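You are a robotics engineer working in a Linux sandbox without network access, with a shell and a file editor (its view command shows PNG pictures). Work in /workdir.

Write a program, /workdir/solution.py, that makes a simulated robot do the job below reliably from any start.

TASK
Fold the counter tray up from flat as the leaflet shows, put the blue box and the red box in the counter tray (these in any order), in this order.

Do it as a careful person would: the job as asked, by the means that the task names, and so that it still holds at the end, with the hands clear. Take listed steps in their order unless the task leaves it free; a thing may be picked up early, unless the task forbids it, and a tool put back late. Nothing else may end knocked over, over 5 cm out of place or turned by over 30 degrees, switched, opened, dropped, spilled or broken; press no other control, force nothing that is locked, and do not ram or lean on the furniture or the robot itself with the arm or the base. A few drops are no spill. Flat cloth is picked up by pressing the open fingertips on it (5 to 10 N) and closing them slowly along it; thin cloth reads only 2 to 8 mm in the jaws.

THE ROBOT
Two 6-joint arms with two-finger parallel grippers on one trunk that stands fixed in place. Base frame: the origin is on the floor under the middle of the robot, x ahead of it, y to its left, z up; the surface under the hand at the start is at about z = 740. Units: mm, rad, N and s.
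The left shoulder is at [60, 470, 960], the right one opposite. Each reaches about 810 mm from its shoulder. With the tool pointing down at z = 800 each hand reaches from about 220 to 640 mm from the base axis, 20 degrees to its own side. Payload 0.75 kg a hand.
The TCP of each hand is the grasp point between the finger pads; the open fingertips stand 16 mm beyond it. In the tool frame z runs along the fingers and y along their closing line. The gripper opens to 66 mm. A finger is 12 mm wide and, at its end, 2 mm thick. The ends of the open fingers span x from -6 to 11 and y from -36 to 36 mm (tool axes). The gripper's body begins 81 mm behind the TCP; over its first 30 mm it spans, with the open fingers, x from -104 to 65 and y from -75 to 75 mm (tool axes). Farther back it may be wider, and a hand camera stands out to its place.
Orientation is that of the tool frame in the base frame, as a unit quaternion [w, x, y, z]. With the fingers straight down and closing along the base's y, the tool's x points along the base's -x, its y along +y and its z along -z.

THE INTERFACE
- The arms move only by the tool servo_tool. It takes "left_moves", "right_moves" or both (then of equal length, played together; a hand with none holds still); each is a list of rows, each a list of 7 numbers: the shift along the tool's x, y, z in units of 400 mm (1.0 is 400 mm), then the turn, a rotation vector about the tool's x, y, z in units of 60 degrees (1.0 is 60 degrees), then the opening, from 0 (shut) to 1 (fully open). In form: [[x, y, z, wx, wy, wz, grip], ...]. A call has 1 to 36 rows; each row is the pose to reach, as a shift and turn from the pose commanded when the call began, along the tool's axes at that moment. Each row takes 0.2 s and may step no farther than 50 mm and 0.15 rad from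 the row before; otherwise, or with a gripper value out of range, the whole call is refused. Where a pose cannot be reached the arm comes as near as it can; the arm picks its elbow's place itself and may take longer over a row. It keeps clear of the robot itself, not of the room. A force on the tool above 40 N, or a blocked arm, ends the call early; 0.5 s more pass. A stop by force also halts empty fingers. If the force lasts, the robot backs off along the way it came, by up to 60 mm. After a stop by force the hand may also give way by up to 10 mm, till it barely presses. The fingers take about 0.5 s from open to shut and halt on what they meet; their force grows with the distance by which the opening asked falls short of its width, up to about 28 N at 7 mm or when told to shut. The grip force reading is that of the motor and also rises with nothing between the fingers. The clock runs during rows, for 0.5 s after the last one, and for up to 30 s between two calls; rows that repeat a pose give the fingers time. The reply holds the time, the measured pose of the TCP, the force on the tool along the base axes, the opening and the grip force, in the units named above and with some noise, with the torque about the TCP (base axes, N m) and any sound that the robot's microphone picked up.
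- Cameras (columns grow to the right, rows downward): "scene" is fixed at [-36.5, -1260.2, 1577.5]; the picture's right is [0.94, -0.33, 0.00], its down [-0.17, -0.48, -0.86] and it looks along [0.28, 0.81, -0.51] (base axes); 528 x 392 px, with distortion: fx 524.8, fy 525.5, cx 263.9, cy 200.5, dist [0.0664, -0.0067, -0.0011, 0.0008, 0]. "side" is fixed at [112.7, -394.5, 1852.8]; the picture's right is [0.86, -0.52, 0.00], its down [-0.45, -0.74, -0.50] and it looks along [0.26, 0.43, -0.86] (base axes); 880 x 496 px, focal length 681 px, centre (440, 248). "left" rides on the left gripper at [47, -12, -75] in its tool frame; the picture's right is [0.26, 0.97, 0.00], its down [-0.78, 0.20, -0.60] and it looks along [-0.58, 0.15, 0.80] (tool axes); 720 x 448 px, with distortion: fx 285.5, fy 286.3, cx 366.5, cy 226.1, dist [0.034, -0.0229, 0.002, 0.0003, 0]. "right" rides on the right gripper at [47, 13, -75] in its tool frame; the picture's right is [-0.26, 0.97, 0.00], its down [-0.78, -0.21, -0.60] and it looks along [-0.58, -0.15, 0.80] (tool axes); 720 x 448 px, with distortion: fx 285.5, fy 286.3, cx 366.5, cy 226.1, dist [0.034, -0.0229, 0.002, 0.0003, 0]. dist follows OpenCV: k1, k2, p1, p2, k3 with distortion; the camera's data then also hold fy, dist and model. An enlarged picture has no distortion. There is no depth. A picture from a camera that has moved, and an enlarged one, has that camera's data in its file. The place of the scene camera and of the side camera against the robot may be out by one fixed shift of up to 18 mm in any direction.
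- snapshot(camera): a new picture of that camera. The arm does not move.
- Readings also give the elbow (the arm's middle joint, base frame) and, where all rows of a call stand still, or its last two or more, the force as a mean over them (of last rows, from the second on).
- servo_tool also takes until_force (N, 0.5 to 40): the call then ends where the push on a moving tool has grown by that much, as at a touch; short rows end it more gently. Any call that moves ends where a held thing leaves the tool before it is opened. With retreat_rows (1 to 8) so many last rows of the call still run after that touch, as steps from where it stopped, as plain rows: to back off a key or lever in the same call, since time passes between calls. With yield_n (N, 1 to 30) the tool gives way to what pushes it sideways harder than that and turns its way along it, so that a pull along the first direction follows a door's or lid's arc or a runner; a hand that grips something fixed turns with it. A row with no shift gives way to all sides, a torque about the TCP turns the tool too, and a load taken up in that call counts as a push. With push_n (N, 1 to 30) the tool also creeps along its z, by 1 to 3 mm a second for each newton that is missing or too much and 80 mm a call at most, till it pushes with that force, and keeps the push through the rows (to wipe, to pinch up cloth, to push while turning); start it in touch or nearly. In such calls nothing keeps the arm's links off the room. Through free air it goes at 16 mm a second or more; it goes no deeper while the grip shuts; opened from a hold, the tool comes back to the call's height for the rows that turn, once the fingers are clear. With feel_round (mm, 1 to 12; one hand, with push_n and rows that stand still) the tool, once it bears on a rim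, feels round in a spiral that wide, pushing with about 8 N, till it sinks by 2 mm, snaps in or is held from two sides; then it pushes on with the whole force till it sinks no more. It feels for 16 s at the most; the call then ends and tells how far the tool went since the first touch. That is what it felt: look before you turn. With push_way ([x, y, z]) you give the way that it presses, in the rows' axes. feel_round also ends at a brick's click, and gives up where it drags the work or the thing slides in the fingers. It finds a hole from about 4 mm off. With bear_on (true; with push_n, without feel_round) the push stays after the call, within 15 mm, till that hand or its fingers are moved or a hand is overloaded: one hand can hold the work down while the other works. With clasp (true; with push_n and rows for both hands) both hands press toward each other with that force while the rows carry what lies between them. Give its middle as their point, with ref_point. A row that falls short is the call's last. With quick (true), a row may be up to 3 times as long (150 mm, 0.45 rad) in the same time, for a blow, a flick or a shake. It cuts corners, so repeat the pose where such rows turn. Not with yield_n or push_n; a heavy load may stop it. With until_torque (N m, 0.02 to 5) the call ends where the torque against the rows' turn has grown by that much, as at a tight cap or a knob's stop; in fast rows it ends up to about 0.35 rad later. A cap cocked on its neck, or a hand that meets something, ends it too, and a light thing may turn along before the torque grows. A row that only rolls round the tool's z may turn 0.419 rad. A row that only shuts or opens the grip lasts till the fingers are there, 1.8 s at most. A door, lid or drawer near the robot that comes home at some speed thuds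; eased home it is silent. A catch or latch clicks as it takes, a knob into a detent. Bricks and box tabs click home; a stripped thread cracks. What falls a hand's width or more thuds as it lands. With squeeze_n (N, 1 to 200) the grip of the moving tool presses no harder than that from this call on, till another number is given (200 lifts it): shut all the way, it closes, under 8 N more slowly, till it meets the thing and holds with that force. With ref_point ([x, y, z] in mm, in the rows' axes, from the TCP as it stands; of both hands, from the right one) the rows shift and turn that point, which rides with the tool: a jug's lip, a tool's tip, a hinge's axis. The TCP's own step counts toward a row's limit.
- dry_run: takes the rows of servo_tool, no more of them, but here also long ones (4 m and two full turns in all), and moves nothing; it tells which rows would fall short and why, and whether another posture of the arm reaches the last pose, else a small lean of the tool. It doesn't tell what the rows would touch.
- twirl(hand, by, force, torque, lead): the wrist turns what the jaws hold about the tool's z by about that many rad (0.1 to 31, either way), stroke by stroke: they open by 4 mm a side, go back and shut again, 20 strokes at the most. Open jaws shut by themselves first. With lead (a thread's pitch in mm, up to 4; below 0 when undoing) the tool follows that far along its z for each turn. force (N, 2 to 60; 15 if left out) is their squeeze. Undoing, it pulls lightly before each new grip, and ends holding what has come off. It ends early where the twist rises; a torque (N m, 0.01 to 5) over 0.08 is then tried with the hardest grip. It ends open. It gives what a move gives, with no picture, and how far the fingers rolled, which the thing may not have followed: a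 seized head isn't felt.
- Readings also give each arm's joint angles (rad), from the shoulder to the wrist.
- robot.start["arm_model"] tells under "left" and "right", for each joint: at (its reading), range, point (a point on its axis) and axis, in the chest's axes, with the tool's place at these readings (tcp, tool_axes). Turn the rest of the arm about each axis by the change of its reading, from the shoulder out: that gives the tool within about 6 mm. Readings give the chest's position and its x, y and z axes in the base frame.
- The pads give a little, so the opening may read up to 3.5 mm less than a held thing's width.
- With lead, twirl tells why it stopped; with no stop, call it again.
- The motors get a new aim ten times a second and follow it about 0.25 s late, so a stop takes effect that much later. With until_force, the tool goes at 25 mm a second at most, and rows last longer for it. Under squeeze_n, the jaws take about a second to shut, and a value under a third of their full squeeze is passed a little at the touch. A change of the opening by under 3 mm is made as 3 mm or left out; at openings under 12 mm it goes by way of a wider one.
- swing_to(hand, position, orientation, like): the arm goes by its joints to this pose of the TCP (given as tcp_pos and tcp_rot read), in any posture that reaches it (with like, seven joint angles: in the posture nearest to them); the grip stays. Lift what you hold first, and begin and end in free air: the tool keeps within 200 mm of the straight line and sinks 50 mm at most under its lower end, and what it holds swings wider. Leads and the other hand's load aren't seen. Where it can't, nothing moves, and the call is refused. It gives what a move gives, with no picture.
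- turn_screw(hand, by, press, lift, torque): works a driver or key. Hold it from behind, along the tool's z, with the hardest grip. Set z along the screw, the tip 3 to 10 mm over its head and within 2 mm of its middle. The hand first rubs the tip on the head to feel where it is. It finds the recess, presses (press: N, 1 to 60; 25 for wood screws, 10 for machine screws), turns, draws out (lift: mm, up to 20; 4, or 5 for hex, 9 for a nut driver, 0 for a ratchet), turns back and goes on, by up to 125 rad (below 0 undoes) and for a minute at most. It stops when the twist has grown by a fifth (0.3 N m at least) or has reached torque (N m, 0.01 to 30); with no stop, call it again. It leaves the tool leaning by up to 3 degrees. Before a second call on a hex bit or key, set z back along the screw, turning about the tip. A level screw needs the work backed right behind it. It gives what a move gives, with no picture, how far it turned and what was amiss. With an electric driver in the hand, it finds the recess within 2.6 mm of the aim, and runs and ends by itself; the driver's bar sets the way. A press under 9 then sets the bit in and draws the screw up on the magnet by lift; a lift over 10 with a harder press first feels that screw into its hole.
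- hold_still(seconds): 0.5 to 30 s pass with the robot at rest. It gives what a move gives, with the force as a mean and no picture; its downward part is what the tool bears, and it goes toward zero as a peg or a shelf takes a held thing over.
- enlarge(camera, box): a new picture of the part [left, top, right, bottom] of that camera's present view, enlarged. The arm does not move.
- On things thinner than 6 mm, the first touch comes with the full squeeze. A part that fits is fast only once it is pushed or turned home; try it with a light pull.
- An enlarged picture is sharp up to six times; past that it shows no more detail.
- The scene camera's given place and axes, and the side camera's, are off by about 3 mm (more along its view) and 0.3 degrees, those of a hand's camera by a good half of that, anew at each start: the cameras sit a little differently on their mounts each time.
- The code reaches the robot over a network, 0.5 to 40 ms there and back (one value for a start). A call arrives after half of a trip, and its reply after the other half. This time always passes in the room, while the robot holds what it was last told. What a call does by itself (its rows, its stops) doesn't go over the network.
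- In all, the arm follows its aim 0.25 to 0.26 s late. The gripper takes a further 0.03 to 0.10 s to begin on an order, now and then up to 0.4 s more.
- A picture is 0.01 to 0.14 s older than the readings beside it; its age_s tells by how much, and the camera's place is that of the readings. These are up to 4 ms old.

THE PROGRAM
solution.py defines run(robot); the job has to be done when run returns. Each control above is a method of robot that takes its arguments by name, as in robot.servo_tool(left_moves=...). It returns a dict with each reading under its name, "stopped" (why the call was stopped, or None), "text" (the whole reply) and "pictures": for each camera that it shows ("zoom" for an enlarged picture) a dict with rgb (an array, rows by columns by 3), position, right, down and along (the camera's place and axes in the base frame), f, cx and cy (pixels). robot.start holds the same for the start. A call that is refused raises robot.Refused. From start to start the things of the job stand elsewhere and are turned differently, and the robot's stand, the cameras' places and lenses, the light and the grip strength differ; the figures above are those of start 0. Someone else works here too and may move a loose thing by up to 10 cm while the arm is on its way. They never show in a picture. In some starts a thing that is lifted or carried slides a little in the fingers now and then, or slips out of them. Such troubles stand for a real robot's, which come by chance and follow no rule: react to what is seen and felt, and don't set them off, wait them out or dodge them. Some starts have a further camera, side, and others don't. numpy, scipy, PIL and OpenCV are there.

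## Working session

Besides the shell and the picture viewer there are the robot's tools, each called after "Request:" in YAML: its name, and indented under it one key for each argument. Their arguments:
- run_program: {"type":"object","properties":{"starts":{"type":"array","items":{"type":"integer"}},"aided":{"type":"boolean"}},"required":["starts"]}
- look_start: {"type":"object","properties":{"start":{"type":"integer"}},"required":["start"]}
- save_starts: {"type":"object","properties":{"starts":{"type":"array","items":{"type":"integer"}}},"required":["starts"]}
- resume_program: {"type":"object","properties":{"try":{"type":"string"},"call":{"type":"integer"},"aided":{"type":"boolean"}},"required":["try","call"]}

Start 0 reads:
time: 0.0
left_tcp_pos: [327.5, 133.7, 1014.7]
left_tcp_rot: [-0.005, 0.001, 1.0, 0.005]
left_ft_force: [-0.5, -0.5, -1.3]
left_torque: [-0.02, -0.04, 0.0]
left_gripper_width: 66.1
left_grip_force: 0.1
left_joint angles: [0.899, 0.255, 0.0, 1.386, 0.0, 1.515, 0.895]
left_elbow: [143.1, 366.1, 1235.0]
right_tcp_pos: [335.6, -704.3, 985.6]
right_tcp_rot: [-0.015, 0.0, 1.0, 0.011]
right_ft_force: [-1.3, 0.4, 0.2]
right_torque: [-0.02, -0.03, 0.03]
right_gripper_width: 66.1
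right_grip_force: 0.2
right_joint angles: [-0.703, 0.061, 0.0, 1.749, -0.002, 1.37, -0.703]
right_elbow: [119.0, -520.0, 1256.1]
chest position: [0.1, 0.1, 959.8]
chest axes: [[1.0, -0.0002, 0.0], [0.0002, 1.0, 0.0], [0.0, 0.0, 1.0]]
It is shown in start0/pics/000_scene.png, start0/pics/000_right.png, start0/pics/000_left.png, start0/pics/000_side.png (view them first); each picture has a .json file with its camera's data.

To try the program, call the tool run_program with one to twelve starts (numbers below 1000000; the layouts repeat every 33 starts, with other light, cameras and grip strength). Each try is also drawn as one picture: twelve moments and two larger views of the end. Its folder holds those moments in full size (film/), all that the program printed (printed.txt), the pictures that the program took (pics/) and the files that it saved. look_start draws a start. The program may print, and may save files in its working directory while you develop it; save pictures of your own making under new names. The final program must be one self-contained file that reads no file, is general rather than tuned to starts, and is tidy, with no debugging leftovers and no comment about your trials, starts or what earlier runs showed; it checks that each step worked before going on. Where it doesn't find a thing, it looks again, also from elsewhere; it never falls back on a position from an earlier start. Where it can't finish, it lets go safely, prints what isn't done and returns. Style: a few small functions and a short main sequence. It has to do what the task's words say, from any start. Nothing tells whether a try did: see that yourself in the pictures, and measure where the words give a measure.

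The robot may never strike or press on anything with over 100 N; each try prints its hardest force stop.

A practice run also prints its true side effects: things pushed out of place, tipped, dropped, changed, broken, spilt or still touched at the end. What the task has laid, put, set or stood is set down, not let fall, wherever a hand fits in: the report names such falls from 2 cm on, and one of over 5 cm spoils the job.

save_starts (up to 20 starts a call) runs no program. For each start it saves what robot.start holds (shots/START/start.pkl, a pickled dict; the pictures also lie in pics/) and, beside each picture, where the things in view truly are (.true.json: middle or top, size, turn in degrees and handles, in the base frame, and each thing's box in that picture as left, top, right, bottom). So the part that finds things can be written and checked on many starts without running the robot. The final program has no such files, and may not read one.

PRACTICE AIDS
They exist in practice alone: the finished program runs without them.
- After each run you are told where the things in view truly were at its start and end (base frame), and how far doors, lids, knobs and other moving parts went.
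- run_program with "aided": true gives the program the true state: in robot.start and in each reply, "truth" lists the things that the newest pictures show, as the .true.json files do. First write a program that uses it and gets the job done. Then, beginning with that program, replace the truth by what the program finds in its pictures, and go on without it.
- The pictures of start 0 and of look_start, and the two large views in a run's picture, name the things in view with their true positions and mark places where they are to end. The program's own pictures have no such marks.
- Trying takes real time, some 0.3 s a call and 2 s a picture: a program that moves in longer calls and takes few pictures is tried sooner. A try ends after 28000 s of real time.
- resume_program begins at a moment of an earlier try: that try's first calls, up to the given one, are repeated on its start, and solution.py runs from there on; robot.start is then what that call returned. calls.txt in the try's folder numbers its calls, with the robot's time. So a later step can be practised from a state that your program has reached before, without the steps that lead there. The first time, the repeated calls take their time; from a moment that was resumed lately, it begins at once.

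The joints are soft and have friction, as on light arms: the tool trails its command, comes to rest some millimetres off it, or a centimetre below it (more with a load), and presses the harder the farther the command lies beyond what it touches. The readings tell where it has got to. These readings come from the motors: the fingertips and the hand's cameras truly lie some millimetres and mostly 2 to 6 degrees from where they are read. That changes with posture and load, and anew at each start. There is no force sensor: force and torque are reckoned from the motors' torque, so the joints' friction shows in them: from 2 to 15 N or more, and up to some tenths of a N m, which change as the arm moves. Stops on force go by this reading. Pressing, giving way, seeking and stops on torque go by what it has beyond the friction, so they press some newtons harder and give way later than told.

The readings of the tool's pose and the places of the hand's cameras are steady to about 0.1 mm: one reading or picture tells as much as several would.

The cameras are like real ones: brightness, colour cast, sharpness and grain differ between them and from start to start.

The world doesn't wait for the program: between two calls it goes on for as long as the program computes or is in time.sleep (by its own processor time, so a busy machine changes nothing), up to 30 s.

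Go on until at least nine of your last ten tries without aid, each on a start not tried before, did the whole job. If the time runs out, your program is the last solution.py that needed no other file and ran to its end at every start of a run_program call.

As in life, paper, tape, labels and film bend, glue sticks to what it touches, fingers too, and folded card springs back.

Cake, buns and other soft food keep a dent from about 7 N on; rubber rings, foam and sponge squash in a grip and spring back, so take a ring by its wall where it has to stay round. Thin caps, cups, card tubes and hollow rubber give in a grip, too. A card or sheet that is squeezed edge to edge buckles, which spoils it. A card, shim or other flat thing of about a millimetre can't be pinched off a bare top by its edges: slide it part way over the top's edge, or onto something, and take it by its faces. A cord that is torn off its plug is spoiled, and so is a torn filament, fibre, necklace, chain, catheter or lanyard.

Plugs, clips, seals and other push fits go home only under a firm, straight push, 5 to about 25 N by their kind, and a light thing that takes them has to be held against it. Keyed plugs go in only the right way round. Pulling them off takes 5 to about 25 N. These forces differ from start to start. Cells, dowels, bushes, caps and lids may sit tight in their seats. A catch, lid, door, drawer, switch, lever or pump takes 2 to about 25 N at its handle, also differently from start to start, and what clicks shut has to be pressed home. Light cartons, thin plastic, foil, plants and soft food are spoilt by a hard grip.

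```bash
cd /workdir; ls -laR . | head -50; cat start0/pics/*.json; nproc; free -g
```

```text
.:
total 16
drwxr-xr-x  4 agent agent 4096 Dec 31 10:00 .
drwxr-xr-x 22 root  root  4096 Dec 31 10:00 ..
drwxr-xr-x  2 agent agent 4096 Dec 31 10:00 pics
drwxr-xr-x  3 agent agent 4096 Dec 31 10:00 start0

./pics:
total 8
drwxr-xr-x 2 agent agent 4096 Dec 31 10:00 .
drwxr-xr-x 4 agent agent 4096 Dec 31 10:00 ..

./start0:
total 12
drwxr-xr-x 3 agent agent 4096 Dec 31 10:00 .
drwxr-xr-x 4 agent agent 4096 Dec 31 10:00 ..
drwxr-xr-x 2 agent agent 4096 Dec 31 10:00 pics

./start0/pics:
total 1572
drwxr-xr-x 2 agent agent   4096 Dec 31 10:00 .
drwxr-xr-x 3 agent agent   4096 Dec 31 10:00 ..
-rw-r--r-- 1 agent agent    272 Jan  1  1970 000_left.json
-rw-r--r-- 1 agent agent 375970 Jan  1  1970 000_left.png
-rw-r--r-- 1 agent agent    273 Jan  1  1970 000_right.json
-rw-r--r-- 1 agent agent 347274 Jan  1  1970 000_right.png
-rw-r--r-- 1 agent agent    276 Jan  1  1970 000_scene.json
-rw-r--r-- 1 agent agent 342921 Jan  1  1970 000_scene.png
-rw-r--r-- 1 agent agent    195 Jan  1  1970 000_side.json
-rw-r--r-- 1 agent agent 514758 Jan  1  1970 000_side.png
{"position": [282.3, 121.4, 1090.5], "right": [-0.2548, 0.9669, 0.0132], "down": [0.7808, 0.1976, 0.5926], "along": [0.5705, 0.1613, -0.8053], "f": 285.5, "cx": 366.5, "cy": 226.1, "fy": 286.3, "dist": [0.034, -0.0229, 0.002, 0.0003, 0], "model": "radial", "age_s": 0.031}{"position": [289.6, -694.3, 1062.5], "right": [0.256, 0.9666, 0.0144], "down": [0.7926, -0.2184, 0.5692], "along": [0.5533, -0.1343, -0.8221], "f": 285.5, "cx": 366.5, "cy": 226.1, "fy": 286.3, "dist": [0.034, -0.0229, 0.002, 0.0003, 0], "model": "radial", "age_s": 0.034}{"position": [-36.5, -1260.2, 1577.5], "right": [0.9436, -0.331, 0.0], "down": [-0.1695, -0.4834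, -0.8588], "along": [0.2843, 0.8104, -0.5122], "f": 524.8, "cx": 263.9, "cy": 200.5, "fy": 525.5, "dist": [0.0664, -0.0067, -0.0011, 0.0008, 0], "model": "radial", "age_s": 0.028}{"position": [112.7, -394.5, 1852.8], "right": [0.8552, -0.5183, 0.0], "down": [-0.4477, -0.7386, -0.504], "along": [0.2612, 0.431, -0.8637], "f": 681.4, "cx": 440.0, "cy": 248.0, "age_s": 0.029}2
               total        used        free      shared  buff/cache   available
Mem:               3           0           3           0           0           3
Swap:              0           0           0
```

View /workdir/start0/pics/000_scene.png

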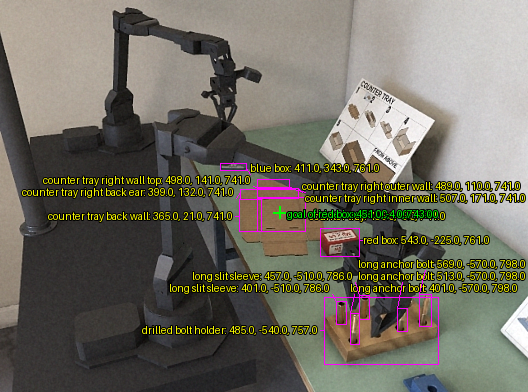

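View /workdir/start0/pics/000_side.png

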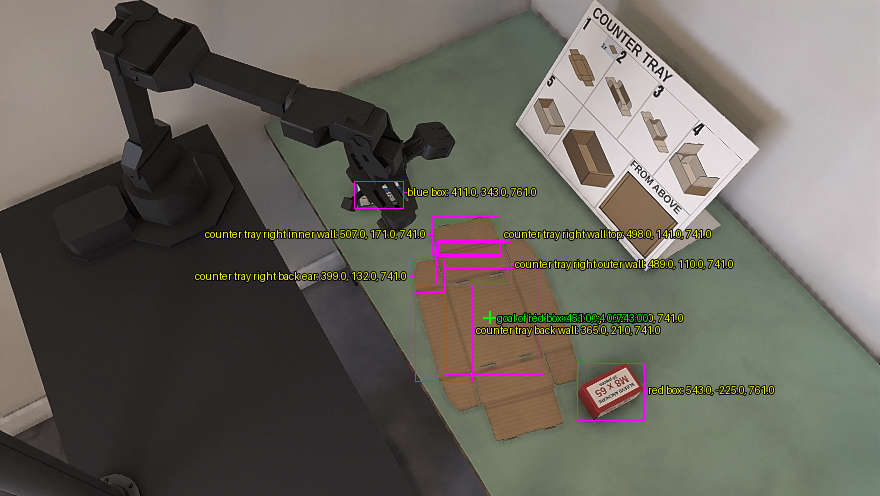

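View /workdir/start0/pics/000_left.png

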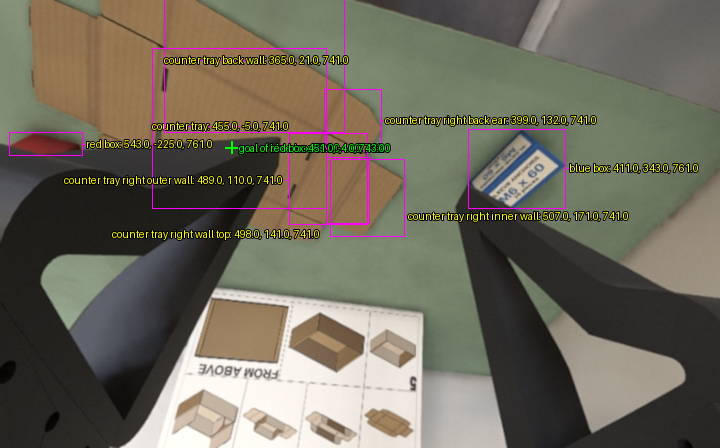

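View /workdir/start0/pics/000_right.png

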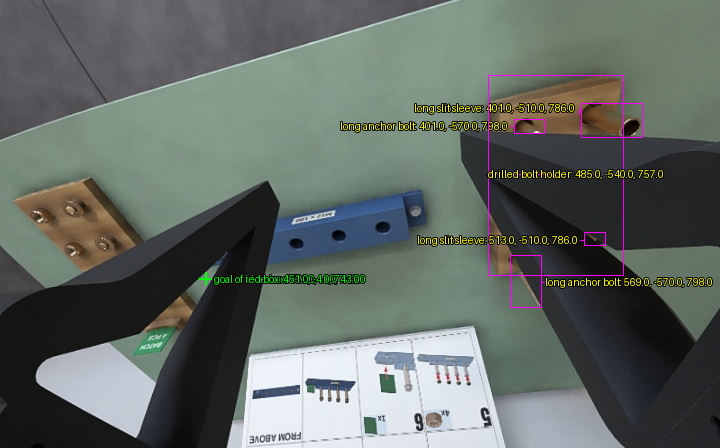

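Request:
save_starts:
  starts: [0,1,2,3,4,5,6,7,8,9,10,11,12,13,14,15,16,17,18,19]

```text
shots/0: start.pkl, pics/000_scene.true.json, pics/000_right.true.json, pics/000_left.true.json, pics/000_side.true.json
shots/1: start.pkl, pics/000_scene.true.json, pics/000_right.true.json, pics/000_left.true.json, pics/000_side.true.json
shots/2: start.pkl, pics/000_scene.true.json, pics/000_right.true.json, pics/000_left.true.json, pics/000_side.true.json
shots/3: start.pkl, pics/000_scene.true.json, pics/000_right.true.json, pics/000_left.true.json, pics/000_side.true.json
shots/4: start.pkl, pics/000_scene.true.json, pics/000_right.true.json, pics/000_left.true.json, pics/000_side.true.json
shots/5: start.pkl, pics/000_scene.true.json, pics/000_right.true.json, pics/000_left.true.json, pics/000_side.true.json
shots/6: start.pkl, pics/000_scene.true.json, pics/000_right.true.json, pics/000_left.true.json, pics/000_side.true.json
shots/7: start.pkl, pics/000_scene.true.json, pics/000_right.true.json, pics/000_left.true.json, pics/000_side.true.json
shots/8: start.pkl, pics/000_scene.true.json, pics/000_right.true.json, pics/000_left.true.json, pics/000_side.true.json
shots/9: start.pkl, pics/000_scene.true.json, pics/000_right.true.json, pics/000_left.true.json, pics/000_side.true.json
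shots/10: start.pkl, pics/000_scene.true.json, pics/000_right.true.json, pics/000_left.true.json, pics/000_side.true.json
shots/11: start.pkl, pics/000_scene.true.json, pics/000_right.true.json, pics/000_left.true.json, pics/000_side.true.json
shots/12: start.pkl, pics/000_scene.true.json, pics/000_right.true.json, pics/000_left.true.json, pics/000_side.true.json
shots/13: start.pkl, pics/000_scene.true.json, pics/000_right.true.json, pics/000_left.true.json, pics/000_side.true.json
shots/14: start.pkl, pics/000_scene.true.json, pics/000_right.true.json, pics/000_left.true.json, pics/000_side.true.json
shots/15: start.pkl, pics/000_scene.true.json, pics/000_right.true.json, pics/000_left.true.json, pics/000_side.true.json
shots/16: start.pkl, pics/000_scene.true.json, pics/000_right.true.json, pics/000_left.true.json, pics/000_side.true.json
shots/17: start.pkl, pics/000_scene.true.json, pics/000_right.true.json, pics/000_left.true.json, pics/000_side.true.json
shots/18: start.pkl, pics/000_scene.true.json, pics/000_right.true.json, pics/000_left.true.json, pics/000_side.true.json
shots/19: start.pkl, pics/000_scene.true.json, pics/000_right.true.json, pics/000_left.true.json, pics/000_side.true.json
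```

```bash
cd /workdir; ls -R shots | head -40; cat shots/0/pics/*side*.true.json; python3 -c "
import pickle
d=pickle.load(open('shots/0/start.pkl','rb'))
for k,v in d.items():
    if k!='pictures': print(k,':',v)
    else:
        for c,p in v.items(): print(c,{a:(b if a!='rgb' else b.shape) for a,b in p.items()})
"; python3 -V; pip list 2>/dev/null
```

```text
shots:
0
1
10
11
12
13
14
15
16
17
18
19
2
3
4
5
6
7
8
9

shots/0:
pics
start.pkl

shots/0/pics:
000_left.json
000_left.png
000_left.true.json
000_right.json
000_right.png
000_right.true.json
000_scene.json
000_scene.png
000_scene.true.json
000_side.json
000_side.png
000_side.true.json

{"time_s": 0.0, "things": [{"name": "counter tray", "centre": [455.0, -5.0, 741.0], "size": [181.0, 128.0, 3.0], "yaw": 74.0, "tilt": 0, "foot_top_z": [740.0, 743.0], "box": [445, 268, 543, 374]}, {"name": "blue box", "centre": [411.0, 343.0, 761.0], "size": [90.0, 52.0, 42.0], "yaw": 160.0, "tilt": 0, "foot_top_z": [740.0, 782.0], "box": [354, 181, 403, 208]}, {"name": "counter tray inside", "top": [451.0, -4.0, 743.0], "size": [137.0, 101.0], "yaw": 74.0}, {"name": "red box", "centre": [543.0, -225.0, 761.0], "size": [90.0, 52.0, 42.0], "yaw": 176.0, "tilt": 0, "foot_top_z": [740.0, 782.0], "box": [577, 363, 644, 420]}, {"name": "long anchor bolt", "centre": [401.0, -570.0, 798.0], "size": [16.0, 16.0, 100.0], "yaw": -90.0, "tilt": 0, "foot_top_z": [748.0, 848.0]}, {"name": "counter tray right back ear", "centre": [399.0, 132.0, 741.0], "handles": [[410.0, 153.0, 741.0]], "moves": "turns", "axis": [0.96, -0.28, 0.0], "pivot": [389.0, 105.0, 741.0], "now": 0.0, "shut_open": [90.0, 0.0], "box": [413, 259, 444, 292]}, {"name": "long slit sleeve", "centre": [401.0, -510.0, 786.0], "size": [16.0, 16.0, 76.0], "yaw": -80.0, "tilt":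 0, "foot_top_z": [748.0, 824.0]}, {"name": "long anchor bolt", "centre": [513.0, -570.0, 798.0], "size": [16.0, 16.0, 100.0], "yaw": -90.0, "tilt": 0, "foot_top_z": [748.0, 848.0]}, {"name": "counter tray back wall", "centre": [365.0, 21.0, 741.0], "moves": "turns", "axis": [0.28, 0.96, 0.0], "pivot": [393.0, 13.0, 741.0], "now": 0.0, "shut_open": [90.0, 0.0], "box": [415, 285, 472, 381]}, {"name": "long slit sleeve", "centre": [457.0, -510.0, 786.0], "size": [16.0, 16.0, 76.0], "yaw": -115.0, "tilt": 0, "foot_top_z": [748.0, 824.0]}, {"name": "counter tray right outer wall", "centre": [489.0, 110.0, 741.0], "moves": "turns", "axis": [0.96, -0.28, 0.0], "pivot": [480.0, 82.0, 741.0], "now": 0.0, "shut_open": [90.0, 0.0], "box": [436, 242, 511, 283]}, {"name": "drilled bolt holder", "centre": [485.0, -540.0, 757.0], "size": [104.0, 216.0, 34.0], "yaw": -90.0, "tilt": 0, "foot_top_z": [740.0, 774.0]}, {"name": "counter tray right wall top", "centre": [498.0, 141.0, 741.0], "moves": "turns", "axis": [0.96, -0.28, 0.0], "pivot": [497.0, 137.0, 741.0], "now": 0.0, "shut_open": [90.0, 0.0], "box": [438, 240, 500, 256]}, {"name": "counter tray right inner wall", "centre": [507.0, 171.0, 741.0], "handles": [[512.0, 191.0, 741.0]], "moves": "turns", "axis": [0.96, -0.28, 0.0], "pivot": [498.0, 144.0, 741.0], "now": 0.0, "shut_open": [90.0, 0.0], "box": [432, 216, 499, 254]}, {"name": "long anchor bolt", "centre": [569.0, -570.0, 798.0], "size": [16.0, 16.0, 100.0], "yaw": -90.0, "tilt": 0, "foot_top_z": [748.0, 848.0]}, {"name": "long slit sleeve", "centre": [513.0, -510.0, 786.0], "size": [16.0, 16.0, 76.0], "yaw": -55.0, "tilt": 0, "foot_top_z": [748.0, 824.0]}]}stopped : None
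text : time: 0.0
left_tcp_pos: [327.5, 133.7, 1014.7]
left_tcp_rot: [-0.005, 0.001, 1.0, 0.005]
left_ft_force: [-0.5, -0.5, -1.3]
left_torque: [-0.02, -0.04, 0.0]
left_gripper_width: 66.1
left_grip_force: 0.1
left_joint angles: [0.899, 0.255, 0.0, 1.386, 0.0, 1.515, 0.895]
left_elbow: [143.1, 366.1, 1235.0]
right_tcp_pos: [335.6, -704.3, 985.6]
right_tcp_rot: [-0.015, 0.0, 1.0, 0.011]
right_ft_force: [-1.3, 0.4, 0.2]
right_torque: [-0.02, -0.03, 0.03]
right_gripper_width: 66.1
right_grip_force: 0.2
right_joint angles: [-0.703, 0.061, 0.0, 1.749, -0.002, 1.37, -0.703]
right_elbow: [119.0, -520.0, 1256.1]
chest position: [0.1, 0.1, 959.8]
chest axes: [[1.0, -0.0002, 0.0], [0.0002, 1.0, 0.0], [0.0, 0.0, 1.0]]
time : 0.0
left_tcp_pos : [327.5, 133.7, 1014.7]
left_tcp_rot : [-0.005, 0.001, 1.0, 0.005]
left_ft_force : [-0.5, -0.5, -1.3]
left_torque : [-0.02, -0.04, 0.0]
left_gripper_width : 66.1
left_grip_force : 0.1
left_joint angles : [0.899, 0.255, 0.0, 1.386, 0.0, 1.515, 0.895]
left_elbow : [143.1, 366.1, 1235.0]
right_tcp_pos : [335.6, -704.3, 985.6]
right_tcp_rot : [-0.015, 0.0, 1.0, 0.011]
right_ft_force : [-1.3, 0.4, 0.2]
right_torque : [-0.02, -0.03, 0.03]
right_gripper_width : 66.1
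right_grip_force : 0.2
right_joint angles : [-0.703, 0.061, 0.0, 1.749, -0.002, 1.37, -0.703]
right_elbow : [119.0, -520.0, 1256.1]
chest position : [0.1, 0.1, 959.8]
chest axes : [[1.0, -0.0002, 0.0], [0.0002, 1.0, 0.0], [0.0, 0.0, 1.0]]
scene {'position': array([  -36.5, -1260.2,  1577.5]), 'right': array([ 0.9436, -0.331 ,  0.    ]), 'down': array([-0.1695, -0.4834, -0.8588]), 'along': array([ 0.2843,  0.8104, -0.5122]), 'f': 524.8, 'cx': 263.9, 'cy': 200.5, 'fy': 525.5, 'dist': array([ 0.0664, -0.0067, -0.0011,  0.0008,  0.    ]), 'model': 'radial', 'age_s': 0.028, 'rgb': (392, 528, 3)}
right {'position': array([ 289.6, -694.3, 1062.5]), 'right': array([0.256 , 0.9666, 0.0144]), 'down': array([ 0.7926, -0.2184,  0.5692]), 'along': array([ 0.5533, -0.1343, -0.8221]), 'f': 285.5, 'cx': 366.5, 'cy': 226.1, 'fy': 286.3, 'dist': array([ 0.034 , -0.0229,  0.002 ,  0.0003,  0.    ]), 'model': 'radial', 'age_s': 0.034, 'rgb': (448, 720, 3)}
left {'position': array([ 282.3,  121.4, 1090.5]), 'right': array([-0.2548,  0.9669,  0.0132]), 'down': array([0.7808, 0.1976, 0.5926]), 'along': array([ 0.5705,  0.1613, -0.8053]), 'f': 285.5, 'cx': 366.5, 'cy': 226.1, 'fy': 286.3, 'dist': array([ 0.034 , -0.0229,  0.002 ,  0.0003,  0.    ]), 'model': 'radial', 'age_s': 0.031, 'rgb': (448, 720, 3)}
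side {'position': array([ 112.7, -394.5, 1852.8]), 'right': array([ 0.8552, -0.5183,  0.    ]), 'down': array([-0.4477, -0.7386, -0.504 ]), 'along': array([ 0.2612,  0.431 , -0.8637]), 'f': 681.4, 'cx': 440.0, 'cy': 248.0, 'age_s': 0.029, 'rgb': (496, 880, 3)}
arm_model : {'left': {'at': [0.89832, 0.25447, 0.0, 1.38579, 0.00035, 1.51547, 0.89553], 'range': [[-3.05433, 3.05433], [-1.81514, 1.22173], [0.0, 0.0], [0.03491, 3.10669], [-3.05433, 3.05433], [-1.8326, 2.19911], [-3.05433, 3.05433]], 'point': [[60.0, 470.0, -48.0], [60.0, 470.0, 0.0], [60.0, 470.0, 0.0], [142.9, 365.8, 275.3], [267.2, 209.7, 261.5], [329.4, 131.7, 254.5], [328.4, 132.8, 149.8]], 'axis': [[0.0, 0.0, -1.0], [0.7823, 0.6229, 0.0], [0.0, 0.0, 0.0], [0.7823, 0.6229, 0.0], [-0.6214, 0.7804, 0.0694], [0.7823, 0.6229, -0.0003], [0.0091, -0.0109, 0.9999]], 'slides': [False, False, False, False, False, False, False], 'tcp': [327.6, 133.9, 54.8], 'tool_axes': [[-1.0, 0.002, 0.0083], [0.0021, 0.9999, 0.0108], [-0.0083, 0.0109, -0.9999]]}, 'right': {'at': [-0.70319, 0.06039, 0.0, 1.74812, -0.00227, 1.37008, -0.70302], 'range': [[-3.05433, 3.05433], [-1.81514, 1.22173], [0.0, 0.0], [0.03491, 3.10669], [-3.05433, 3.05433], [-1.8326, 2.19911], [-3.05433, 3.05433]], 'point': [[60.0, -470.0, -48.1], [60.0, -470.0, 0.0], [60.0, -470.0, 0.0], [119.1, -520.1, 295.9], [267.4, -645.8, 248.8], [341.5, -708.7, 225.2], [338.4, -706.4, 120.6]], 'axis': [[0.0, 0.0, 1.0], [0.6466, 0.7628, 0.0], [0.0, 0.0, 0.0], [0.6466, 0.7628, 0.0], [0.7413, -0.6285, -0.2354], [0.6462, 0.7631, -0.0023], [-0.0297, 0.0222, -0.9993]], 'slides': [False, False, False, False, False, False, False], 'tcp': [335.7, -704.2, 25.6], 'tool_axes': [[-0.9996, 0.0001, 0.0289], [0.0008, 0.9998, 0.0222], [-0.0289, 0.0222, -0.9993]]}}
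Python 3.13.15
```

Request:
save_starts:
  starts: [20,21,22,23,24,25,26,27,28,29,30,31,32]

```text
shots/20: start.pkl, pics/000_scene.true.json, pics/000_right.true.json, pics/000_left.true.json, pics/000_side.true.json
shots/21: start.pkl, pics/000_scene.true.json, pics/000_right.true.json, pics/000_left.true.json, pics/000_side.true.json
shots/22: start.pkl, pics/000_scene.true.json, pics/000_right.true.json, pics/000_left.true.json, pics/000_side.true.json
shots/23: start.pkl, pics/000_scene.true.json, pics/000_right.true.json, pics/000_left.true.json, pics/000_side.true.json
shots/24: start.pkl, pics/000_scene.true.json, pics/000_right.true.json, pics/000_left.true.json, pics/000_side.true.json
shots/25: start.pkl, pics/000_scene.true.json, pics/000_right.true.json, pics/000_left.true.json, pics/000_side.true.json
shots/26: start.pkl, pics/000_scene.true.json, pics/000_right.true.json, pics/000_left.true.json, pics/000_side.true.json
shots/27: start.pkl, pics/000_scene.true.json, pics/000_right.true.json, pics/000_left.true.json, pics/000_side.true.json
shots/28: start.pkl, pics/000_scene.true.json, pics/000_right.true.json, pics/000_left.true.json, pics/000_side.true.json
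shots/29: start.pkl, pics/000_scene.true.json, pics/000_right.true.json, pics/000_left.true.json, pics/000_side.true.json
shots/30: start.pkl, pics/000_scene.true.json, pics/000_right.true.json, pics/000_left.true.json, pics/000_side.true.json
shots/31: start.pkl, pics/000_scene.true.json, pics/000_right.true.json, pics/000_left.true.json, pics/000_side.true.json
shots/32: start.pkl, pics/000_scene.true.json, pics/000_right.true.json, pics/000_left.true.json, pics/000_side.true.json
```

```bash
cd /workdir; cat > summ.py <<'E'
import json,glob,pickle,sys
for s in range(33):
    T={}
    for f in glob.glob(f'shots/{s}/pics/*.true.json'):
        for t in json.load(open(f))['things']: T[t['name']]=t
    d=pickle.load(open(f'shots/{s}/start.pkl','rb'))
    print(s,list(d['pictures']),'L',d['left_tcp_pos'],'R',d['right_tcp_pos'],d['chest position'], d['arm_model']['left']['point'][1], d['pictures']['scene']['position'])
    for n in ['counter tray','counter tray inside','blue box','red box']:
        t=T.get(n)
        if t: print('    ',n,t.get('centre',t.get('top')),t['size'],t['yaw'])
    print('    ',[n for n in T if 'counter' not in n and n not in('blue box','red box')])
E
python3 summ.py
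```

```text
0 ['scene', 'right', 'left', 'side'] L [327.5, 133.7, 1014.7] R [335.6, -704.3, 985.6] [0.1, 0.1, 959.8] [60.0, 470.0, 0.0] [  -36.5 -1260.2  1577.5]
     counter tray [455.0, -5.0, 741.0] [181.0, 128.0, 3.0] 74.0
     counter tray inside [451.0, -4.0, 743.0] [137.0, 101.0] 74.0
     blue box [411.0, 343.0, 761.0] [90.0, 52.0, 42.0] 160.0
     red box [543.0, -225.0, 761.0] [90.0, 52.0, 42.0] 176.0
     ['long anchor bolt', 'long slit sleeve', 'drilled bolt holder']
1 ['scene', 'right', 'left', 'side'] L [405.1, 338.0, 975.1] R [352.6, -25.5, 973.8] [0.1, 0.1, 960.1] [60.0, 470.0, 0.0] [ 226.9  166.3 1771.5]
     counter tray [350.0, 149.0, 741.0] [181.0, 128.0, 3.0] 149.0
     counter tray inside [348.0, 146.0, 743.0] [137.0, 101.0] 149.0
     blue box [322.0, 463.0, 761.0] [90.0, 52.0, 42.0] -70.0
     red box [533.0, -144.0, 761.0] [90.0, 52.0, 42.0] 95.0
     []
2 ['scene', 'right', 'left', 'side'] L [369.5, 424.6, 1040.1] R [289.3, -11.4, 945.9] [0.0, -0.1, 959.9] [60.0, 470.0, 0.0] [ 800.1 -533.7 1362.9]
     counter tray [469.0, 240.0, 741.0] [181.0, 128.0, 3.0] -71.0
     counter tray inside [473.0, 241.0, 743.0] [137.0, 101.0] -71.0
     blue box [346.0, 512.0, 761.0] [90.0, 52.0, 42.0] 79.0
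     red box [437.0, -149.0, 761.0] [90.0, 52.0, 42.0] 74.0
     []
3 ['scene', 'right', 'left', 'side'] L [391.6, 385.9, 1045.5] R [403.1, -581.0, 933.9] [-0.1, 0.0, 960.0] [60.0, 470.0, 0.0] [ -78.9 -372.  1721.4]
     counter tray [556.0, 286.0, 741.0] [181.0, 128.0, 3.0] -96.0
     counter tray inside [560.0, 285.0, 743.0] [137.0, 101.0] -96.0
     blue box [371.0, 305.0, 761.0] [90.0, 52.0, 42.0] -116.0
     red box [478.0, 9.0, 761.0] [90.0, 52.0, 42.0] -144.0
     ['long anchor bolt', 'long slit sleeve', 'drilled bolt holder']
4 ['scene', 'right', 'left', 'side'] L [372.1, 286.0, 983.5] R [342.2, -90.2, 1021.8] [0.0, -0.1, 960.0] [60.0, 470.0, 0.0] [-391.2 -416.3 2298.7]
     counter tray [444.0, 81.0, 741.0] [181.0, 128.0, 3.0] -128.0
     counter tray inside [447.0, 79.0, 743.0] [137.0, 101.0] -128.0
     blue box [380.0, 409.0, 761.0] [90.0, 52.0, 42.0] 35.0
     red box [491.0, -256.0, 761.0] [90.0, 52.0, 42.0] 62.0
     []
5 ['scene', 'right', 'left', 'side'] L [349.4, 330.3, 973.1] R [289.7, -4.8, 945.4] [-0.0, -0.2, 960.2] [60.0, 470.0, 0.0] [ 730.4 -333.4 1511.8]
     counter tray [362.0, 149.0, 741.0] [181.0, 128.0, 3.0] -90.0
     counter tray inside [366.0, 149.0, 743.0] [137.0, 101.0] -90.0
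     blue box [452.0, 384.0, 761.0] [90.0, 52.0, 42.0] -43.0
     red box [370.0, -232.0, 761.0] [90.0, 52.0, 42.0] 8.0
     []
6 ['scene', 'right', 'left', 'side'] L [358.1, 216.3, 1039.4] R [331.5, -125.0, 1039.1] [-0.0, 0.1, 960.0] [60.0, 470.0, 0.0] [-226.7 -381.8 1912. ]
     counter tray [449.0, 15.0, 741.0] [181.0, 128.0, 3.0] -72.0
     counter tray inside [452.0, 16.0, 743.0] [137.0, 101.0] -72.0
     blue box [433.0, 398.0, 761.0] [90.0, 52.0, 42.0] -167.0
     red box [557.0, -317.0, 761.0] [90.0, 52.0, 42.0] -23.0
     []
7 ['scene', 'right', 'left', 'side'] L [349.3, 230.7, 1067.9] R [286.3, -47.7, 1055.4] [0.0, 0.1, 960.0] [60.0, 470.0, 0.0] [ 233.2 -551.3 1507.4]
     counter tray [396.0, 39.0, 741.0] [181.0, 128.0, 3.0] -49.0
     counter tray inside [399.0, 41.0, 743.0] [137.0, 101.0] -49.0
     blue box [349.0, 474.0, 761.0] [90.0, 52.0, 42.0] 72.0
     red box [315.0, -180.0, 761.0] [90.0, 52.0, 42.0] 179.0
     []
8 ['scene', 'right', 'left', 'side'] L [374.1, 292.7, 997.4] R [289.0, -8.2, 945.2] [-0.2, -0.0, 960.1] [60.0, 470.0, 0.0] [ 763.3 -276.2 1557.1]
     counter tray [462.0, 147.0, 741.0] [181.0, 128.0, 3.0] 83.0
     counter tray inside [458.0, 147.0, 743.0] [137.0, 101.0] 83.0
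     blue box [542.0, 441.0, 761.0] [90.0, 52.0, 42.0] 130.0
     red box [352.0, -191.0, 761.0] [90.0, 52.0, 42.0] -32.0
     []
9 ['scene', 'right', 'left', 'side'] L [326.6, 331.6, 1045.2] R [290.4, -0.9, 1058.3] [-0.0, 0.1, 959.9] [60.0, 470.0, 0.0] [ 764.7 -635.3 1768.9]
     counter tray [406.0, 126.0, 741.0] [181.0, 128.0, 3.0] -119.0
     counter tray inside [410.0, 124.0, 743.0] [137.0, 101.0] -119.0
     blue box [345.0, 405.0, 761.0] [90.0, 52.0, 42.0] 150.0
     red box [391.0, -178.0, 761.0] [90.0, 52.0, 42.0] -147.0
     []
10 ['scene', 'right', 'left', 'side'] L [437.5, 343.8, 994.8] R [343.9, -83.5, 998.0] [0.1, 0.1, 960.0] [60.0, 470.0, 0.0] [ -84.1  343.  1579.2]
     counter tray [391.0, 109.0, 741.0] [181.0, 128.0, 3.0] 137.0
     counter tray inside [388.0, 106.0, 743.0] [137.0, 101.0] 137.0
     blue box [294.0, 371.0, 761.0] [90.0, 52.0, 42.0] -160.0
     red box [415.0, -224.0, 761.0] [90.0, 52.0, 42.0] -150.0
     []
11 ['scene', 'right', 'left', 'side'] L [318.7, 153.5, 1058.6] R [335.8, -112.6, 1027.9] [-0.1, 0.0, 959.9] [60.0, 470.0, 0.0] [-270.  -688.3 2201.1]
     counter tray [474.0, 38.0, 741.0] [181.0, 128.0, 3.0] -122.0
     counter tray inside [477.0, 36.0, 743.0] [137.0, 101.0] -122.0
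     blue box [344.0, 326.0, 761.0] [90.0, 52.0, 42.0] 21.0
     red box [455.0, -217.0, 761.0] [90.0, 52.0, 42.0] 103.0
     []
12 ['scene', 'right', 'left', 'side'] L [444.6, 309.0, 1032.4] R [343.4, -86.1, 1019.8] [0.0, 0.0, 960.1] [60.0, 470.0, 0.0] [-153.3  385.5 1471.4]
     counter tray [418.0, 82.0, 741.0] [181.0, 128.0, 3.0] -136.0
     counter tray inside [420.0, 79.0, 743.0] [137.0, 101.0] -136.0
     blue box [425.0, 295.0, 761.0] [90.0, 52.0, 42.0] -10.0
     red box [369.0, -266.0, 761.0] [90.0, 52.0, 42.0] -115.0
     []
13 ['scene', 'right', 'left', 'side'] L [358.8, 215.9, 1057.1] R [395.9, -133.8, 966.8] [0.1, 0.1, 960.0] [60.0, 470.0, 0.0] [  -8.2 -395.6 1569.9]
     counter tray [451.0, 4.0, 741.0] [181.0, 128.0, 3.0] -77.0
     counter tray inside [455.0, 5.0, 743.0] [137.0, 101.0] -77.0
     blue box [276.0, 392.0, 761.0] [90.0, 52.0, 42.0] -19.0
     red box [354.0, -208.0, 761.0] [90.0, 52.0, 42.0] 110.0
     []
14 ['scene', 'right', 'left', 'side'] L [353.4, 224.1, 1051.7] R [344.0, -83.9, 1001.0] [-0.2, -0.0, 959.9] [60.0, 470.0, 0.0] [ 460.4 -456.5 1601.5]
     counter tray [480.0, 129.0, 741.0] [181.0, 128.0, 3.0] -97.0
     counter tray inside [484.0, 129.0, 743.0] [137.0, 101.0] -97.0
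     blue box [433.0, 442.0, 761.0] [90.0, 52.0, 42.0] -161.0
     red box [540.0, -268.0, 761.0] [90.0, 52.0, 42.0] 170.0
     []
15 ['scene', 'right', 'left', 'side'] L [324.8, 141.8, 1029.7] R [328.3, -131.4, 1026.9] [0.0, -0.0, 960.1] [60.0, 470.0, 0.0] [ 130.4 -642.4 1343.8]
     counter tray [395.0, 1.0, 741.0] [181.0, 128.0, 3.0] 25.0
     counter tray inside [394.0, 4.0, 743.0] [137.0, 101.0] 25.0
     blue box [288.0, 273.0, 761.0] [90.0, 52.0, 42.0] -26.0
     red box [391.0, -230.0, 761.0] [90.0, 52.0, 42.0] 1.0
     []
16 ['scene', 'right', 'left', 'side'] L [353.3, 223.8, 1064.7] R [284.7, -56.2, 1044.6] [0.1, -0.0, 960.1] [60.0, 470.0, 0.0] [ 789.3 -598.7 1321.7]
     counter tray [422.0, 142.0, 741.0] [181.0, 128.0, 3.0] -100.0
     counter tray inside [426.0, 141.0, 743.0] [137.0, 101.0] -100.0
     blue box [613.0, 374.0, 761.0] [90.0, 52.0, 42.0] -96.0
     red box [383.0, -259.0, 761.0] [90.0, 52.0, 42.0] -78.0
     []
17 ['scene', 'right', 'left', 'side'] L [403.4, 415.1, 983.3] R [289.4, 11.0, 994.2] [-0.1, 0.1, 960.0] [60.0, 470.0, 0.0] [-221.6 -372.9 1878.5]
     counter tray [329.0, 140.0, 741.0] [181.0, 128.0, 3.0] 83.0
     counter tray inside [325.0, 141.0, 743.0] [137.0, 101.0] 83.0
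     blue box [258.0, 401.0, 761.0] [90.0, 52.0, 42.0] 125.0
     red box [280.0, -125.0, 761.0] [90.0, 52.0, 42.0] 102.0
     []
18 ['scene', 'right', 'left', 'side'] L [395.0, 314.6, 1068.3] R [348.9, -58.5, 999.0] [-0.0, 0.1, 960.0] [60.0, 470.0, 0.0] [ 244.4 -522.7 1481.1]
     counter tray [468.0, 145.0, 741.0] [181.0, 128.0, 3.0] 18.0
     counter tray inside [467.0, 149.0, 743.0] [137.0, 101.0] 18.0
     blue box [398.0, 352.0, 761.0] [90.0, 52.0, 42.0] -119.0
     red box [487.0, -161.0, 761.0] [90.0, 52.0, 42.0] -133.0
     []
19 ['scene', 'right', 'left', 'side'] L [365.1, 354.9, 1055.5] R [288.3, -30.0, 1018.7] [-0.0, 0.1, 960.1] [60.0, 470.0, 0.0] [  75.4 -805.6 1570.7]
     counter tray [516.0, 163.0, 741.0] [181.0, 128.0, 3.0] -114.0
     counter tray inside [520.0, 161.0, 743.0] [137.0, 101.0] -114.0
     blue box [518.0, 437.0, 761.0] [90.0, 52.0, 42.0] -79.0
     red box [401.0, -163.0, 761.0] [90.0, 52.0, 42.0] 52.0
     []
20 ['scene', 'right', 'left', 'side'] L [395.7, 312.8, 1012.8] R [289.2, 6.3, 946.0] [0.0, -0.2, 960.0] [60.0, 470.0, 0.0] [ 659.4 -473.3 1458.5]
     counter tray [416.0, 170.0, 741.0] [181.0, 128.0, 3.0] 112.0
     counter tray inside [412.0, 169.0, 743.0] [137.0, 101.0] 112.0
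     blue box [398.0, 446.0, 761.0] [90.0, 52.0, 42.0] -45.0
     red box [381.0, -185.0, 761.0] [90.0, 52.0, 42.0] -154.0
     []
21 ['scene', 'right', 'left', 'side'] L [354.0, 222.5, 1023.8] R [282.4, -67.4, 1069.5] [-0.0, 0.1, 960.1] [60.0, 470.0, 0.0] [ -94.1 -862.5 1477.9]
     counter tray [482.0, 87.0, 741.0] [181.0, 128.0, 3.0] 72.0
     counter tray inside [478.0, 88.0, 743.0] [137.0, 101.0] 72.0
     blue box [341.0, 361.0, 761.0] [90.0, 52.0, 42.0] 49.0
     red box [344.0, -196.0, 761.0] [90.0, 52.0, 42.0] 30.0
     []
22 ['scene', 'right', 'left', 'side'] L [369.2, 337.5, 1048.9] R [290.0, 4.7, 1048.8] [0.1, 0.1, 959.9] [60.0, 470.0, 0.0] [ 328.1 -442.4 1531.9]
     counter tray [406.0, 130.0, 741.0] [181.0, 128.0, 3.0] -17.0
     counter tray inside [408.0, 134.0, 743.0] [137.0, 101.0] -17.0
     blue box [348.0, 454.0, 761.0] [90.0, 52.0, 42.0] -139.0
     red box [592.0, -130.0, 761.0] [90.0, 52.0, 42.0] 13.0
     []
23 ['scene', 'right', 'left', 'side'] L [356.5, 217.9, 1015.7] R [349.6, -54.4, 988.6] [-0.0, 0.1, 960.0] [60.0, 470.0, 0.0] [ 813.1 -275.  1547.9]
     counter tray [436.0, 80.0, 741.0] [181.0, 128.0, 3.0] -112.0
     counter tray inside [439.0, 78.0, 743.0] [137.0, 101.0] -112.0
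     blue box [372.0, 388.0, 761.0] [90.0, 52.0, 42.0] -127.0
     red box [326.0, -189.0, 761.0] [90.0, 52.0, 42.0] -124.0
     []
24 ['scene', 'right', 'left', 'side'] L [420.0, 306.0, 1049.4] R [350.7, -45.8, 986.7] [0.1, 0.1, 960.2] [60.0, 470.0, 0.0] [ 695.1 -255.7 1603.4]
     counter tray [381.0, 103.0, 741.0] [181.0, 128.0, 3.0] -108.0
     counter tray inside [385.0, 102.0, 743.0] [137.0, 101.0] -108.0
     blue box [322.0, 428.0, 761.0] [90.0, 52.0, 42.0] 93.0
     red box [443.0, -190.0, 761.0] [90.0, 52.0, 42.0] -158.0
     []
25 ['scene', 'right', 'left', 'side'] L [435.5, 390.2, 1018.8] R [349.9, -52.9, 1015.5] [0.1, -0.0, 960.0] [60.0, 470.0, 0.0] [ 749.2 -407.5 1499. ]
     counter tray [387.0, 105.0, 741.0] [181.0, 128.0, 3.0] 49.0
     counter tray inside [384.0, 108.0, 743.0] [137.0, 101.0] 49.0
     blue box [412.0, 459.0, 761.0] [90.0, 52.0, 42.0] 32.0
     red box [521.0, -196.0, 761.0] [90.0, 52.0, 42.0] -141.0
     []
26 ['scene', 'right', 'left', 'side'] L [357.2, 218.3, 1030.0] R [341.7, -92.0, 1023.9] [-0.0, -0.2, 960.0] [60.0, 470.0, 0.0] [ 285.4 -711.6 1352.6]
     counter tray [444.0, 53.0, 741.0] [181.0, 128.0, 3.0] 64.0
     counter tray inside [440.0, 54.0, 743.0] [137.0, 101.0] 64.0
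     blue box [419.0, 303.0, 761.0] [90.0, 52.0, 42.0] -178.0
     red box [320.0, -213.0, 761.0] [90.0, 52.0, 42.0] -172.0
     []
27 ['scene', 'right', 'left', 'side'] L [406.3, 404.2, 1070.5] R [289.5, -20.6, 1042.5] [-0.0, 0.1, 960.0] [60.0, 470.0, 0.0] [ 645.5 -506.3 1356.6]
     counter tray [349.0, 169.0, 741.0] [181.0, 128.0, 3.0] -85.0
     counter tray inside [353.0, 169.0, 743.0] [137.0, 101.0] -85.0
     blue box [537.0, 489.0, 761.0] [90.0, 52.0, 42.0] -95.0
     red box [437.0, -156.0, 761.0] [90.0, 52.0, 42.0] -99.0
     []
28 ['scene', 'right', 'left', 'side'] L [317.8, 157.5, 1027.3] R [325.8, -139.2, 1006.1] [-0.0, 0.1, 960.1] [60.0, 470.0, 0.0] [-100.1 -506.4 1826.5]
     counter tray [339.0, 25.0, 741.0] [181.0, 128.0, 3.0] 61.0
     counter tray inside [335.0, 27.0, 743.0] [137.0, 101.0] 61.0
     blue box [403.0, 298.0, 761.0] [90.0, 52.0, 42.0] -6.0
     red box [488.0, -201.0, 761.0] [90.0, 52.0, 42.0] 51.0
     []
29 ['scene', 'right', 'left', 'side'] L [372.7, 277.8, 977.5] R [289.4, -18.4, 1057.2] [0.3, -0.1, 959.9] [60.0, 470.0, 0.0] [ 397.2 -602.8 1340.3]
     counter tray [397.0, 146.0, 741.0] [181.0, 128.0, 3.0] -24.0
     counter tray inside [399.0, 150.0, 743.0] [137.0, 101.0] -24.0
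     blue box [581.0, 460.0, 761.0] [90.0, 52.0, 42.0] -42.0
     red box [394.0, -184.0, 761.0] [90.0, 52.0, 42.0] 132.0
     []
30 ['scene', 'right', 'left', 'side'] L [353.6, 223.5, 1066.3] R [341.1, -96.5, 1029.6] [-0.0, -0.1, 960.1] [60.0, 470.0, 0.0] [ 839.  500. 1536.]
     counter tray [435.0, 84.0, 741.0] [181.0, 128.0, 3.0] -123.0
     counter tray inside [439.0, 82.0, 743.0] [137.0, 101.0] -123.0
     blue box [396.0, 333.0, 761.0] [90.0, 52.0, 42.0] 179.0
     red box [506.0, -260.0, 761.0] [90.0, 52.0, 42.0] -96.0
     []
31 ['scene', 'right', 'left', 'side'] L [359.7, 213.8, 1046.1] R [347.7, -689.3, 962.3] [0.1, -0.1, 960.1] [60.0, 470.0, 0.0] [ 139.9 -819.4 1615.1]
     counter tray [393.0, 17.0, 741.0] [181.0, 128.0, 3.0] 85.0
     counter tray inside [389.0, 17.0, 743.0] [137.0, 101.0] 85.0
     blue box [496.0, 421.0, 761.0] [90.0, 52.0, 42.0] 148.0
     red box [563.0, -255.0, 761.0] [90.0, 52.0, 42.0] -28.0
     ['long anchor bolt', 'long slit sleeve', 'drilled bolt holder']
32 ['scene', 'right', 'left', 'side'] L [363.6, 330.5, 1051.0] R [289.8, -1.5, 1053.8] [0.0, -0.0, 960.0] [60.0, 470.0, 0.0] [ 331.3 -447.1 1533.4]
     counter tray [421.0, 127.0, 741.0] [181.0, 128.0, 3.0] 66.0
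     counter tray inside [417.0, 128.0, 743.0] [137.0, 101.0] 66.0
     blue box [322.0, 435.0, 761.0] [90.0, 52.0, 42.0] 168.0
     red box [542.0, -147.0, 761.0] [90.0, 52.0, 42.0] -150.0
     []
```

```bash
cd /workdir; mkdir -p v; cat > mont.py <<'E'
import cv2,numpy as np,sys
def mont(files,out,cols,w=None,labels=None):
    ims=[]
    for i,f in enumerate(files):
        im=cv2.imread(f) if isinstance(f,str) else f
        if w: im=cv2.resize(im,(w,int(im.shape[0]*w/im.shape[1])),interpolation=cv2.INTER_AREA)
        im=im.copy()
        if labels: cv2.putText(im,str(labels[i]),(5,20),0,0.6,(0,255,255),2)
        ims.append(im)
    H=max(i.shape[0] for i in ims);W=max(i.shape[1] for i in ims)
    rows=(len(ims)+cols-1)//cols
    M=np.zeros((rows*H,cols*W,3),np.uint8)
    for i,im in enumerate(ims): M[i//cols*H:i//cols*H+im.shape[0],i%cols*W:i%cols*W+im.shape[1]]=im
    cv2.imwrite(out,M)
if __name__=='__main__':
    import os
    fs=sys.argv[4:]
    mont(fs,sys.argv[1],int(sys.argv[2]),int(sys.argv[3]) or None,[os.path.basename(f)[:-4] for f in fs])
E
python3 -c "
from mont import mont
for c in ['side','scene']:
    mont([f'shots/{s}/pics/000_{c}.png' for s in range(16)],f'v/{c}A.png',4,500,range(16))
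    mont([f'shots/{s}/pics/000_{c}.png' for s in range(16,33)],f'v/{c}B.png',4,500,range(16,33))
"
python3 - <<'E'
import json,glob
T={}
for f in glob.glob('/workdir/shots/5/pics/*.true.json'):
    for t in json.load(open(f))['things']: T[t['name']]=t
for t in T.values(): print(t)
names=set()
for f in glob.glob('/workdir/shots/*/pics/*.true.json'):
    for t in json.load(open(f))['things']: names.add(t['name'])
print(names)
E
```

```text
{'name': 'counter tray', 'centre': [362.0, 149.0, 741.0], 'size': [181.0, 128.0, 3.0], 'yaw': -90.0, 'tilt': 0, 'foot_top_z': [740.0, 743.0], 'box': [40, -25, 274, 125]}
{'name': 'blue box', 'centre': [452.0, 384.0, 761.0], 'size': [90.0, 52.0, 42.0], 'yaw': -43.0, 'tilt': 0, 'foot_top_z': [740.0, 782.0], 'box': [341, 142, 436, 230]}
{'name': 'counter tray inside', 'top': [366.0, 149.0, 743.0], 'size': [137.0, 101.0], 'yaw': -90.0}
{'name': 'red box', 'centre': [370.0, -232.0, 761.0], 'size': [90.0, 52.0, 42.0], 'yaw': 8.0, 'tilt': 0, 'foot_top_z': [740.0, 782.0]}
{'name': 'counter tray right front ear', 'centre': [271.0, 32.0, 741.0], 'handles': [[275.0, 9.0, 741.0]], 'moves': 'turns', 'axis': [-1.0, 0.0, 0.0], 'pivot': [268.0, 61.0, 741.0], 'now': 0.0, 'shut_open': [90.0, 0.0]}
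{'name': 'counter tray right wall top', 'centre': [363.0, -4.0, 741.0], 'moves': 'turns', 'axis': [-1.0, 0.0, 0.0], 'pivot': [363.0, 0.0, 741.0], 'now': 0.0, 'shut_open': [90.0, 0.0], 'box': [-12, 0, 15, 57]}
{'name': 'counter tray right outer wall', 'centre': [362.0, 29.0, 741.0], 'moves': 'turns', 'axis': [-1.0, 0.0, 0.0], 'pivot': [362.0, 58.0, 741.0], 'now': 0.0, 'shut_open': [90.0, 0.0], 'box': [-15, -18, 75, 78]}
{'name': 'counter tray right inner wall', 'centre': [363.0, -35.0, 741.0], 'handles': [[363.0, -56.0, 741.0]], 'moves': 'turns', 'axis': [-1.0, 0.0, 0.0], 'pivot': [363.0, -7.0, 741.0], 'now': 0.0, 'shut_open': [90.0, 0.0], 'box': [-12, 18, 6, 55]}
{'name': 'counter tray left inner wall', 'centre': [361.0, 333.0, 741.0], 'handles': [[361.0, 354.0, 741.0]], 'moves': 'turns', 'axis': [1.0, 0.0, 0.0], 'pivot': [361.0, 304.0, 741.0], 'now': 0.0, 'shut_open': [90.0, 0.0], 'box': [325, -2, 415, 148]}
{'name': 'counter tray left wall top', 'centre': [361.0, 301.0, 741.0], 'moves': 'turns', 'axis': [1.0, 0.0, 0.0], 'pivot': [361.0, 298.0, 741.0], 'now': 0.0, 'shut_open': [90.0, 0.0], 'box': [320, -6, 354, 138]}
{'name': 'counter tray left outer wall', 'centre': [361.0, 269.0, 741.0], 'moves': 'turns', 'axis': [1.0, 0.0, 0.0], 'pivot': [361.0, 240.0, 741.0], 'now': 0.0, 'shut_open': [90.0, 0.0], 'box': [263, -25, 349, 140]}
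{'name': 'counter tray left front ear', 'centre': [270.0, 264.0, 741.0], 'handles': [[273.0, 288.0, 741.0]], 'moves': 'turns', 'axis': [1.0, 0.0, 0.0], 'pivot': [268.0, 236.0, 741.0], 'now': 0.0, 'shut_open': [90.0, 0.0], 'box': [319, -25, 348, -17]}
{'name': 'counter tray front wall', 'centre': [269.0, 148.0, 741.0], 'moves': 'turns', 'axis': [0.0, 1.0, 0.0], 'pivot': [298.0, 148.0, 741.0], 'now': 0.0, 'shut_open': [90.0, 0.0]}
{'name': 'counter tray left back ear', 'centre': [453.0, 265.0, 741.0], 'handles': [[449.0, 289.0, 741.0]], 'moves': 'turns', 'axis': [1.0, 0.0, 0.0], 'pivot': [455.0, 237.0, 741.0], 'now': 0.0, 'shut_open': [90.0, 0.0], 'box': [260, 125, 317, 175]}
{'name': 'counter tray right back ear', 'centre': [454.0, 33.0, 741.0], 'handles': [[450.0, 10.0, 741.0]], 'moves': 'turns', 'axis': [-1.0, 0.0, 0.0], 'pivot': [456.0, 62.0, 741.0], 'now': 0.0, 'shut_open': [90.0, 0.0], 'box': [7, 56, 89, 130]}
{'name': 'counter tray back wall', 'centre': [455.0, 149.0, 741.0], 'moves': 'turns', 'axis': [0.0, -1.0, 0.0], 'pivot': [426.0, 149.0, 741.0], 'now': 0.0, 'shut_open': [90.0, 0.0], 'box': [70, 71, 262, 140]}
{'counter tray front wall', 'counter tray left back ear', 'drilled bolt holder', 'counter tray inside', 'counter tray left front ear', 'long slit sleeve', 'counter tray right back ear', 'counter tray right outer wall', 'counter tray right inner wall', 'counter tray left wall top', 'counter tray back wall', 'counter tray left outer wall', 'blue box', 'counter tray left inner wall', 'red box', 'counter tray right wall top', 'long anchor bolt', 'counter tray', 'counter tray right front ear'}
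```

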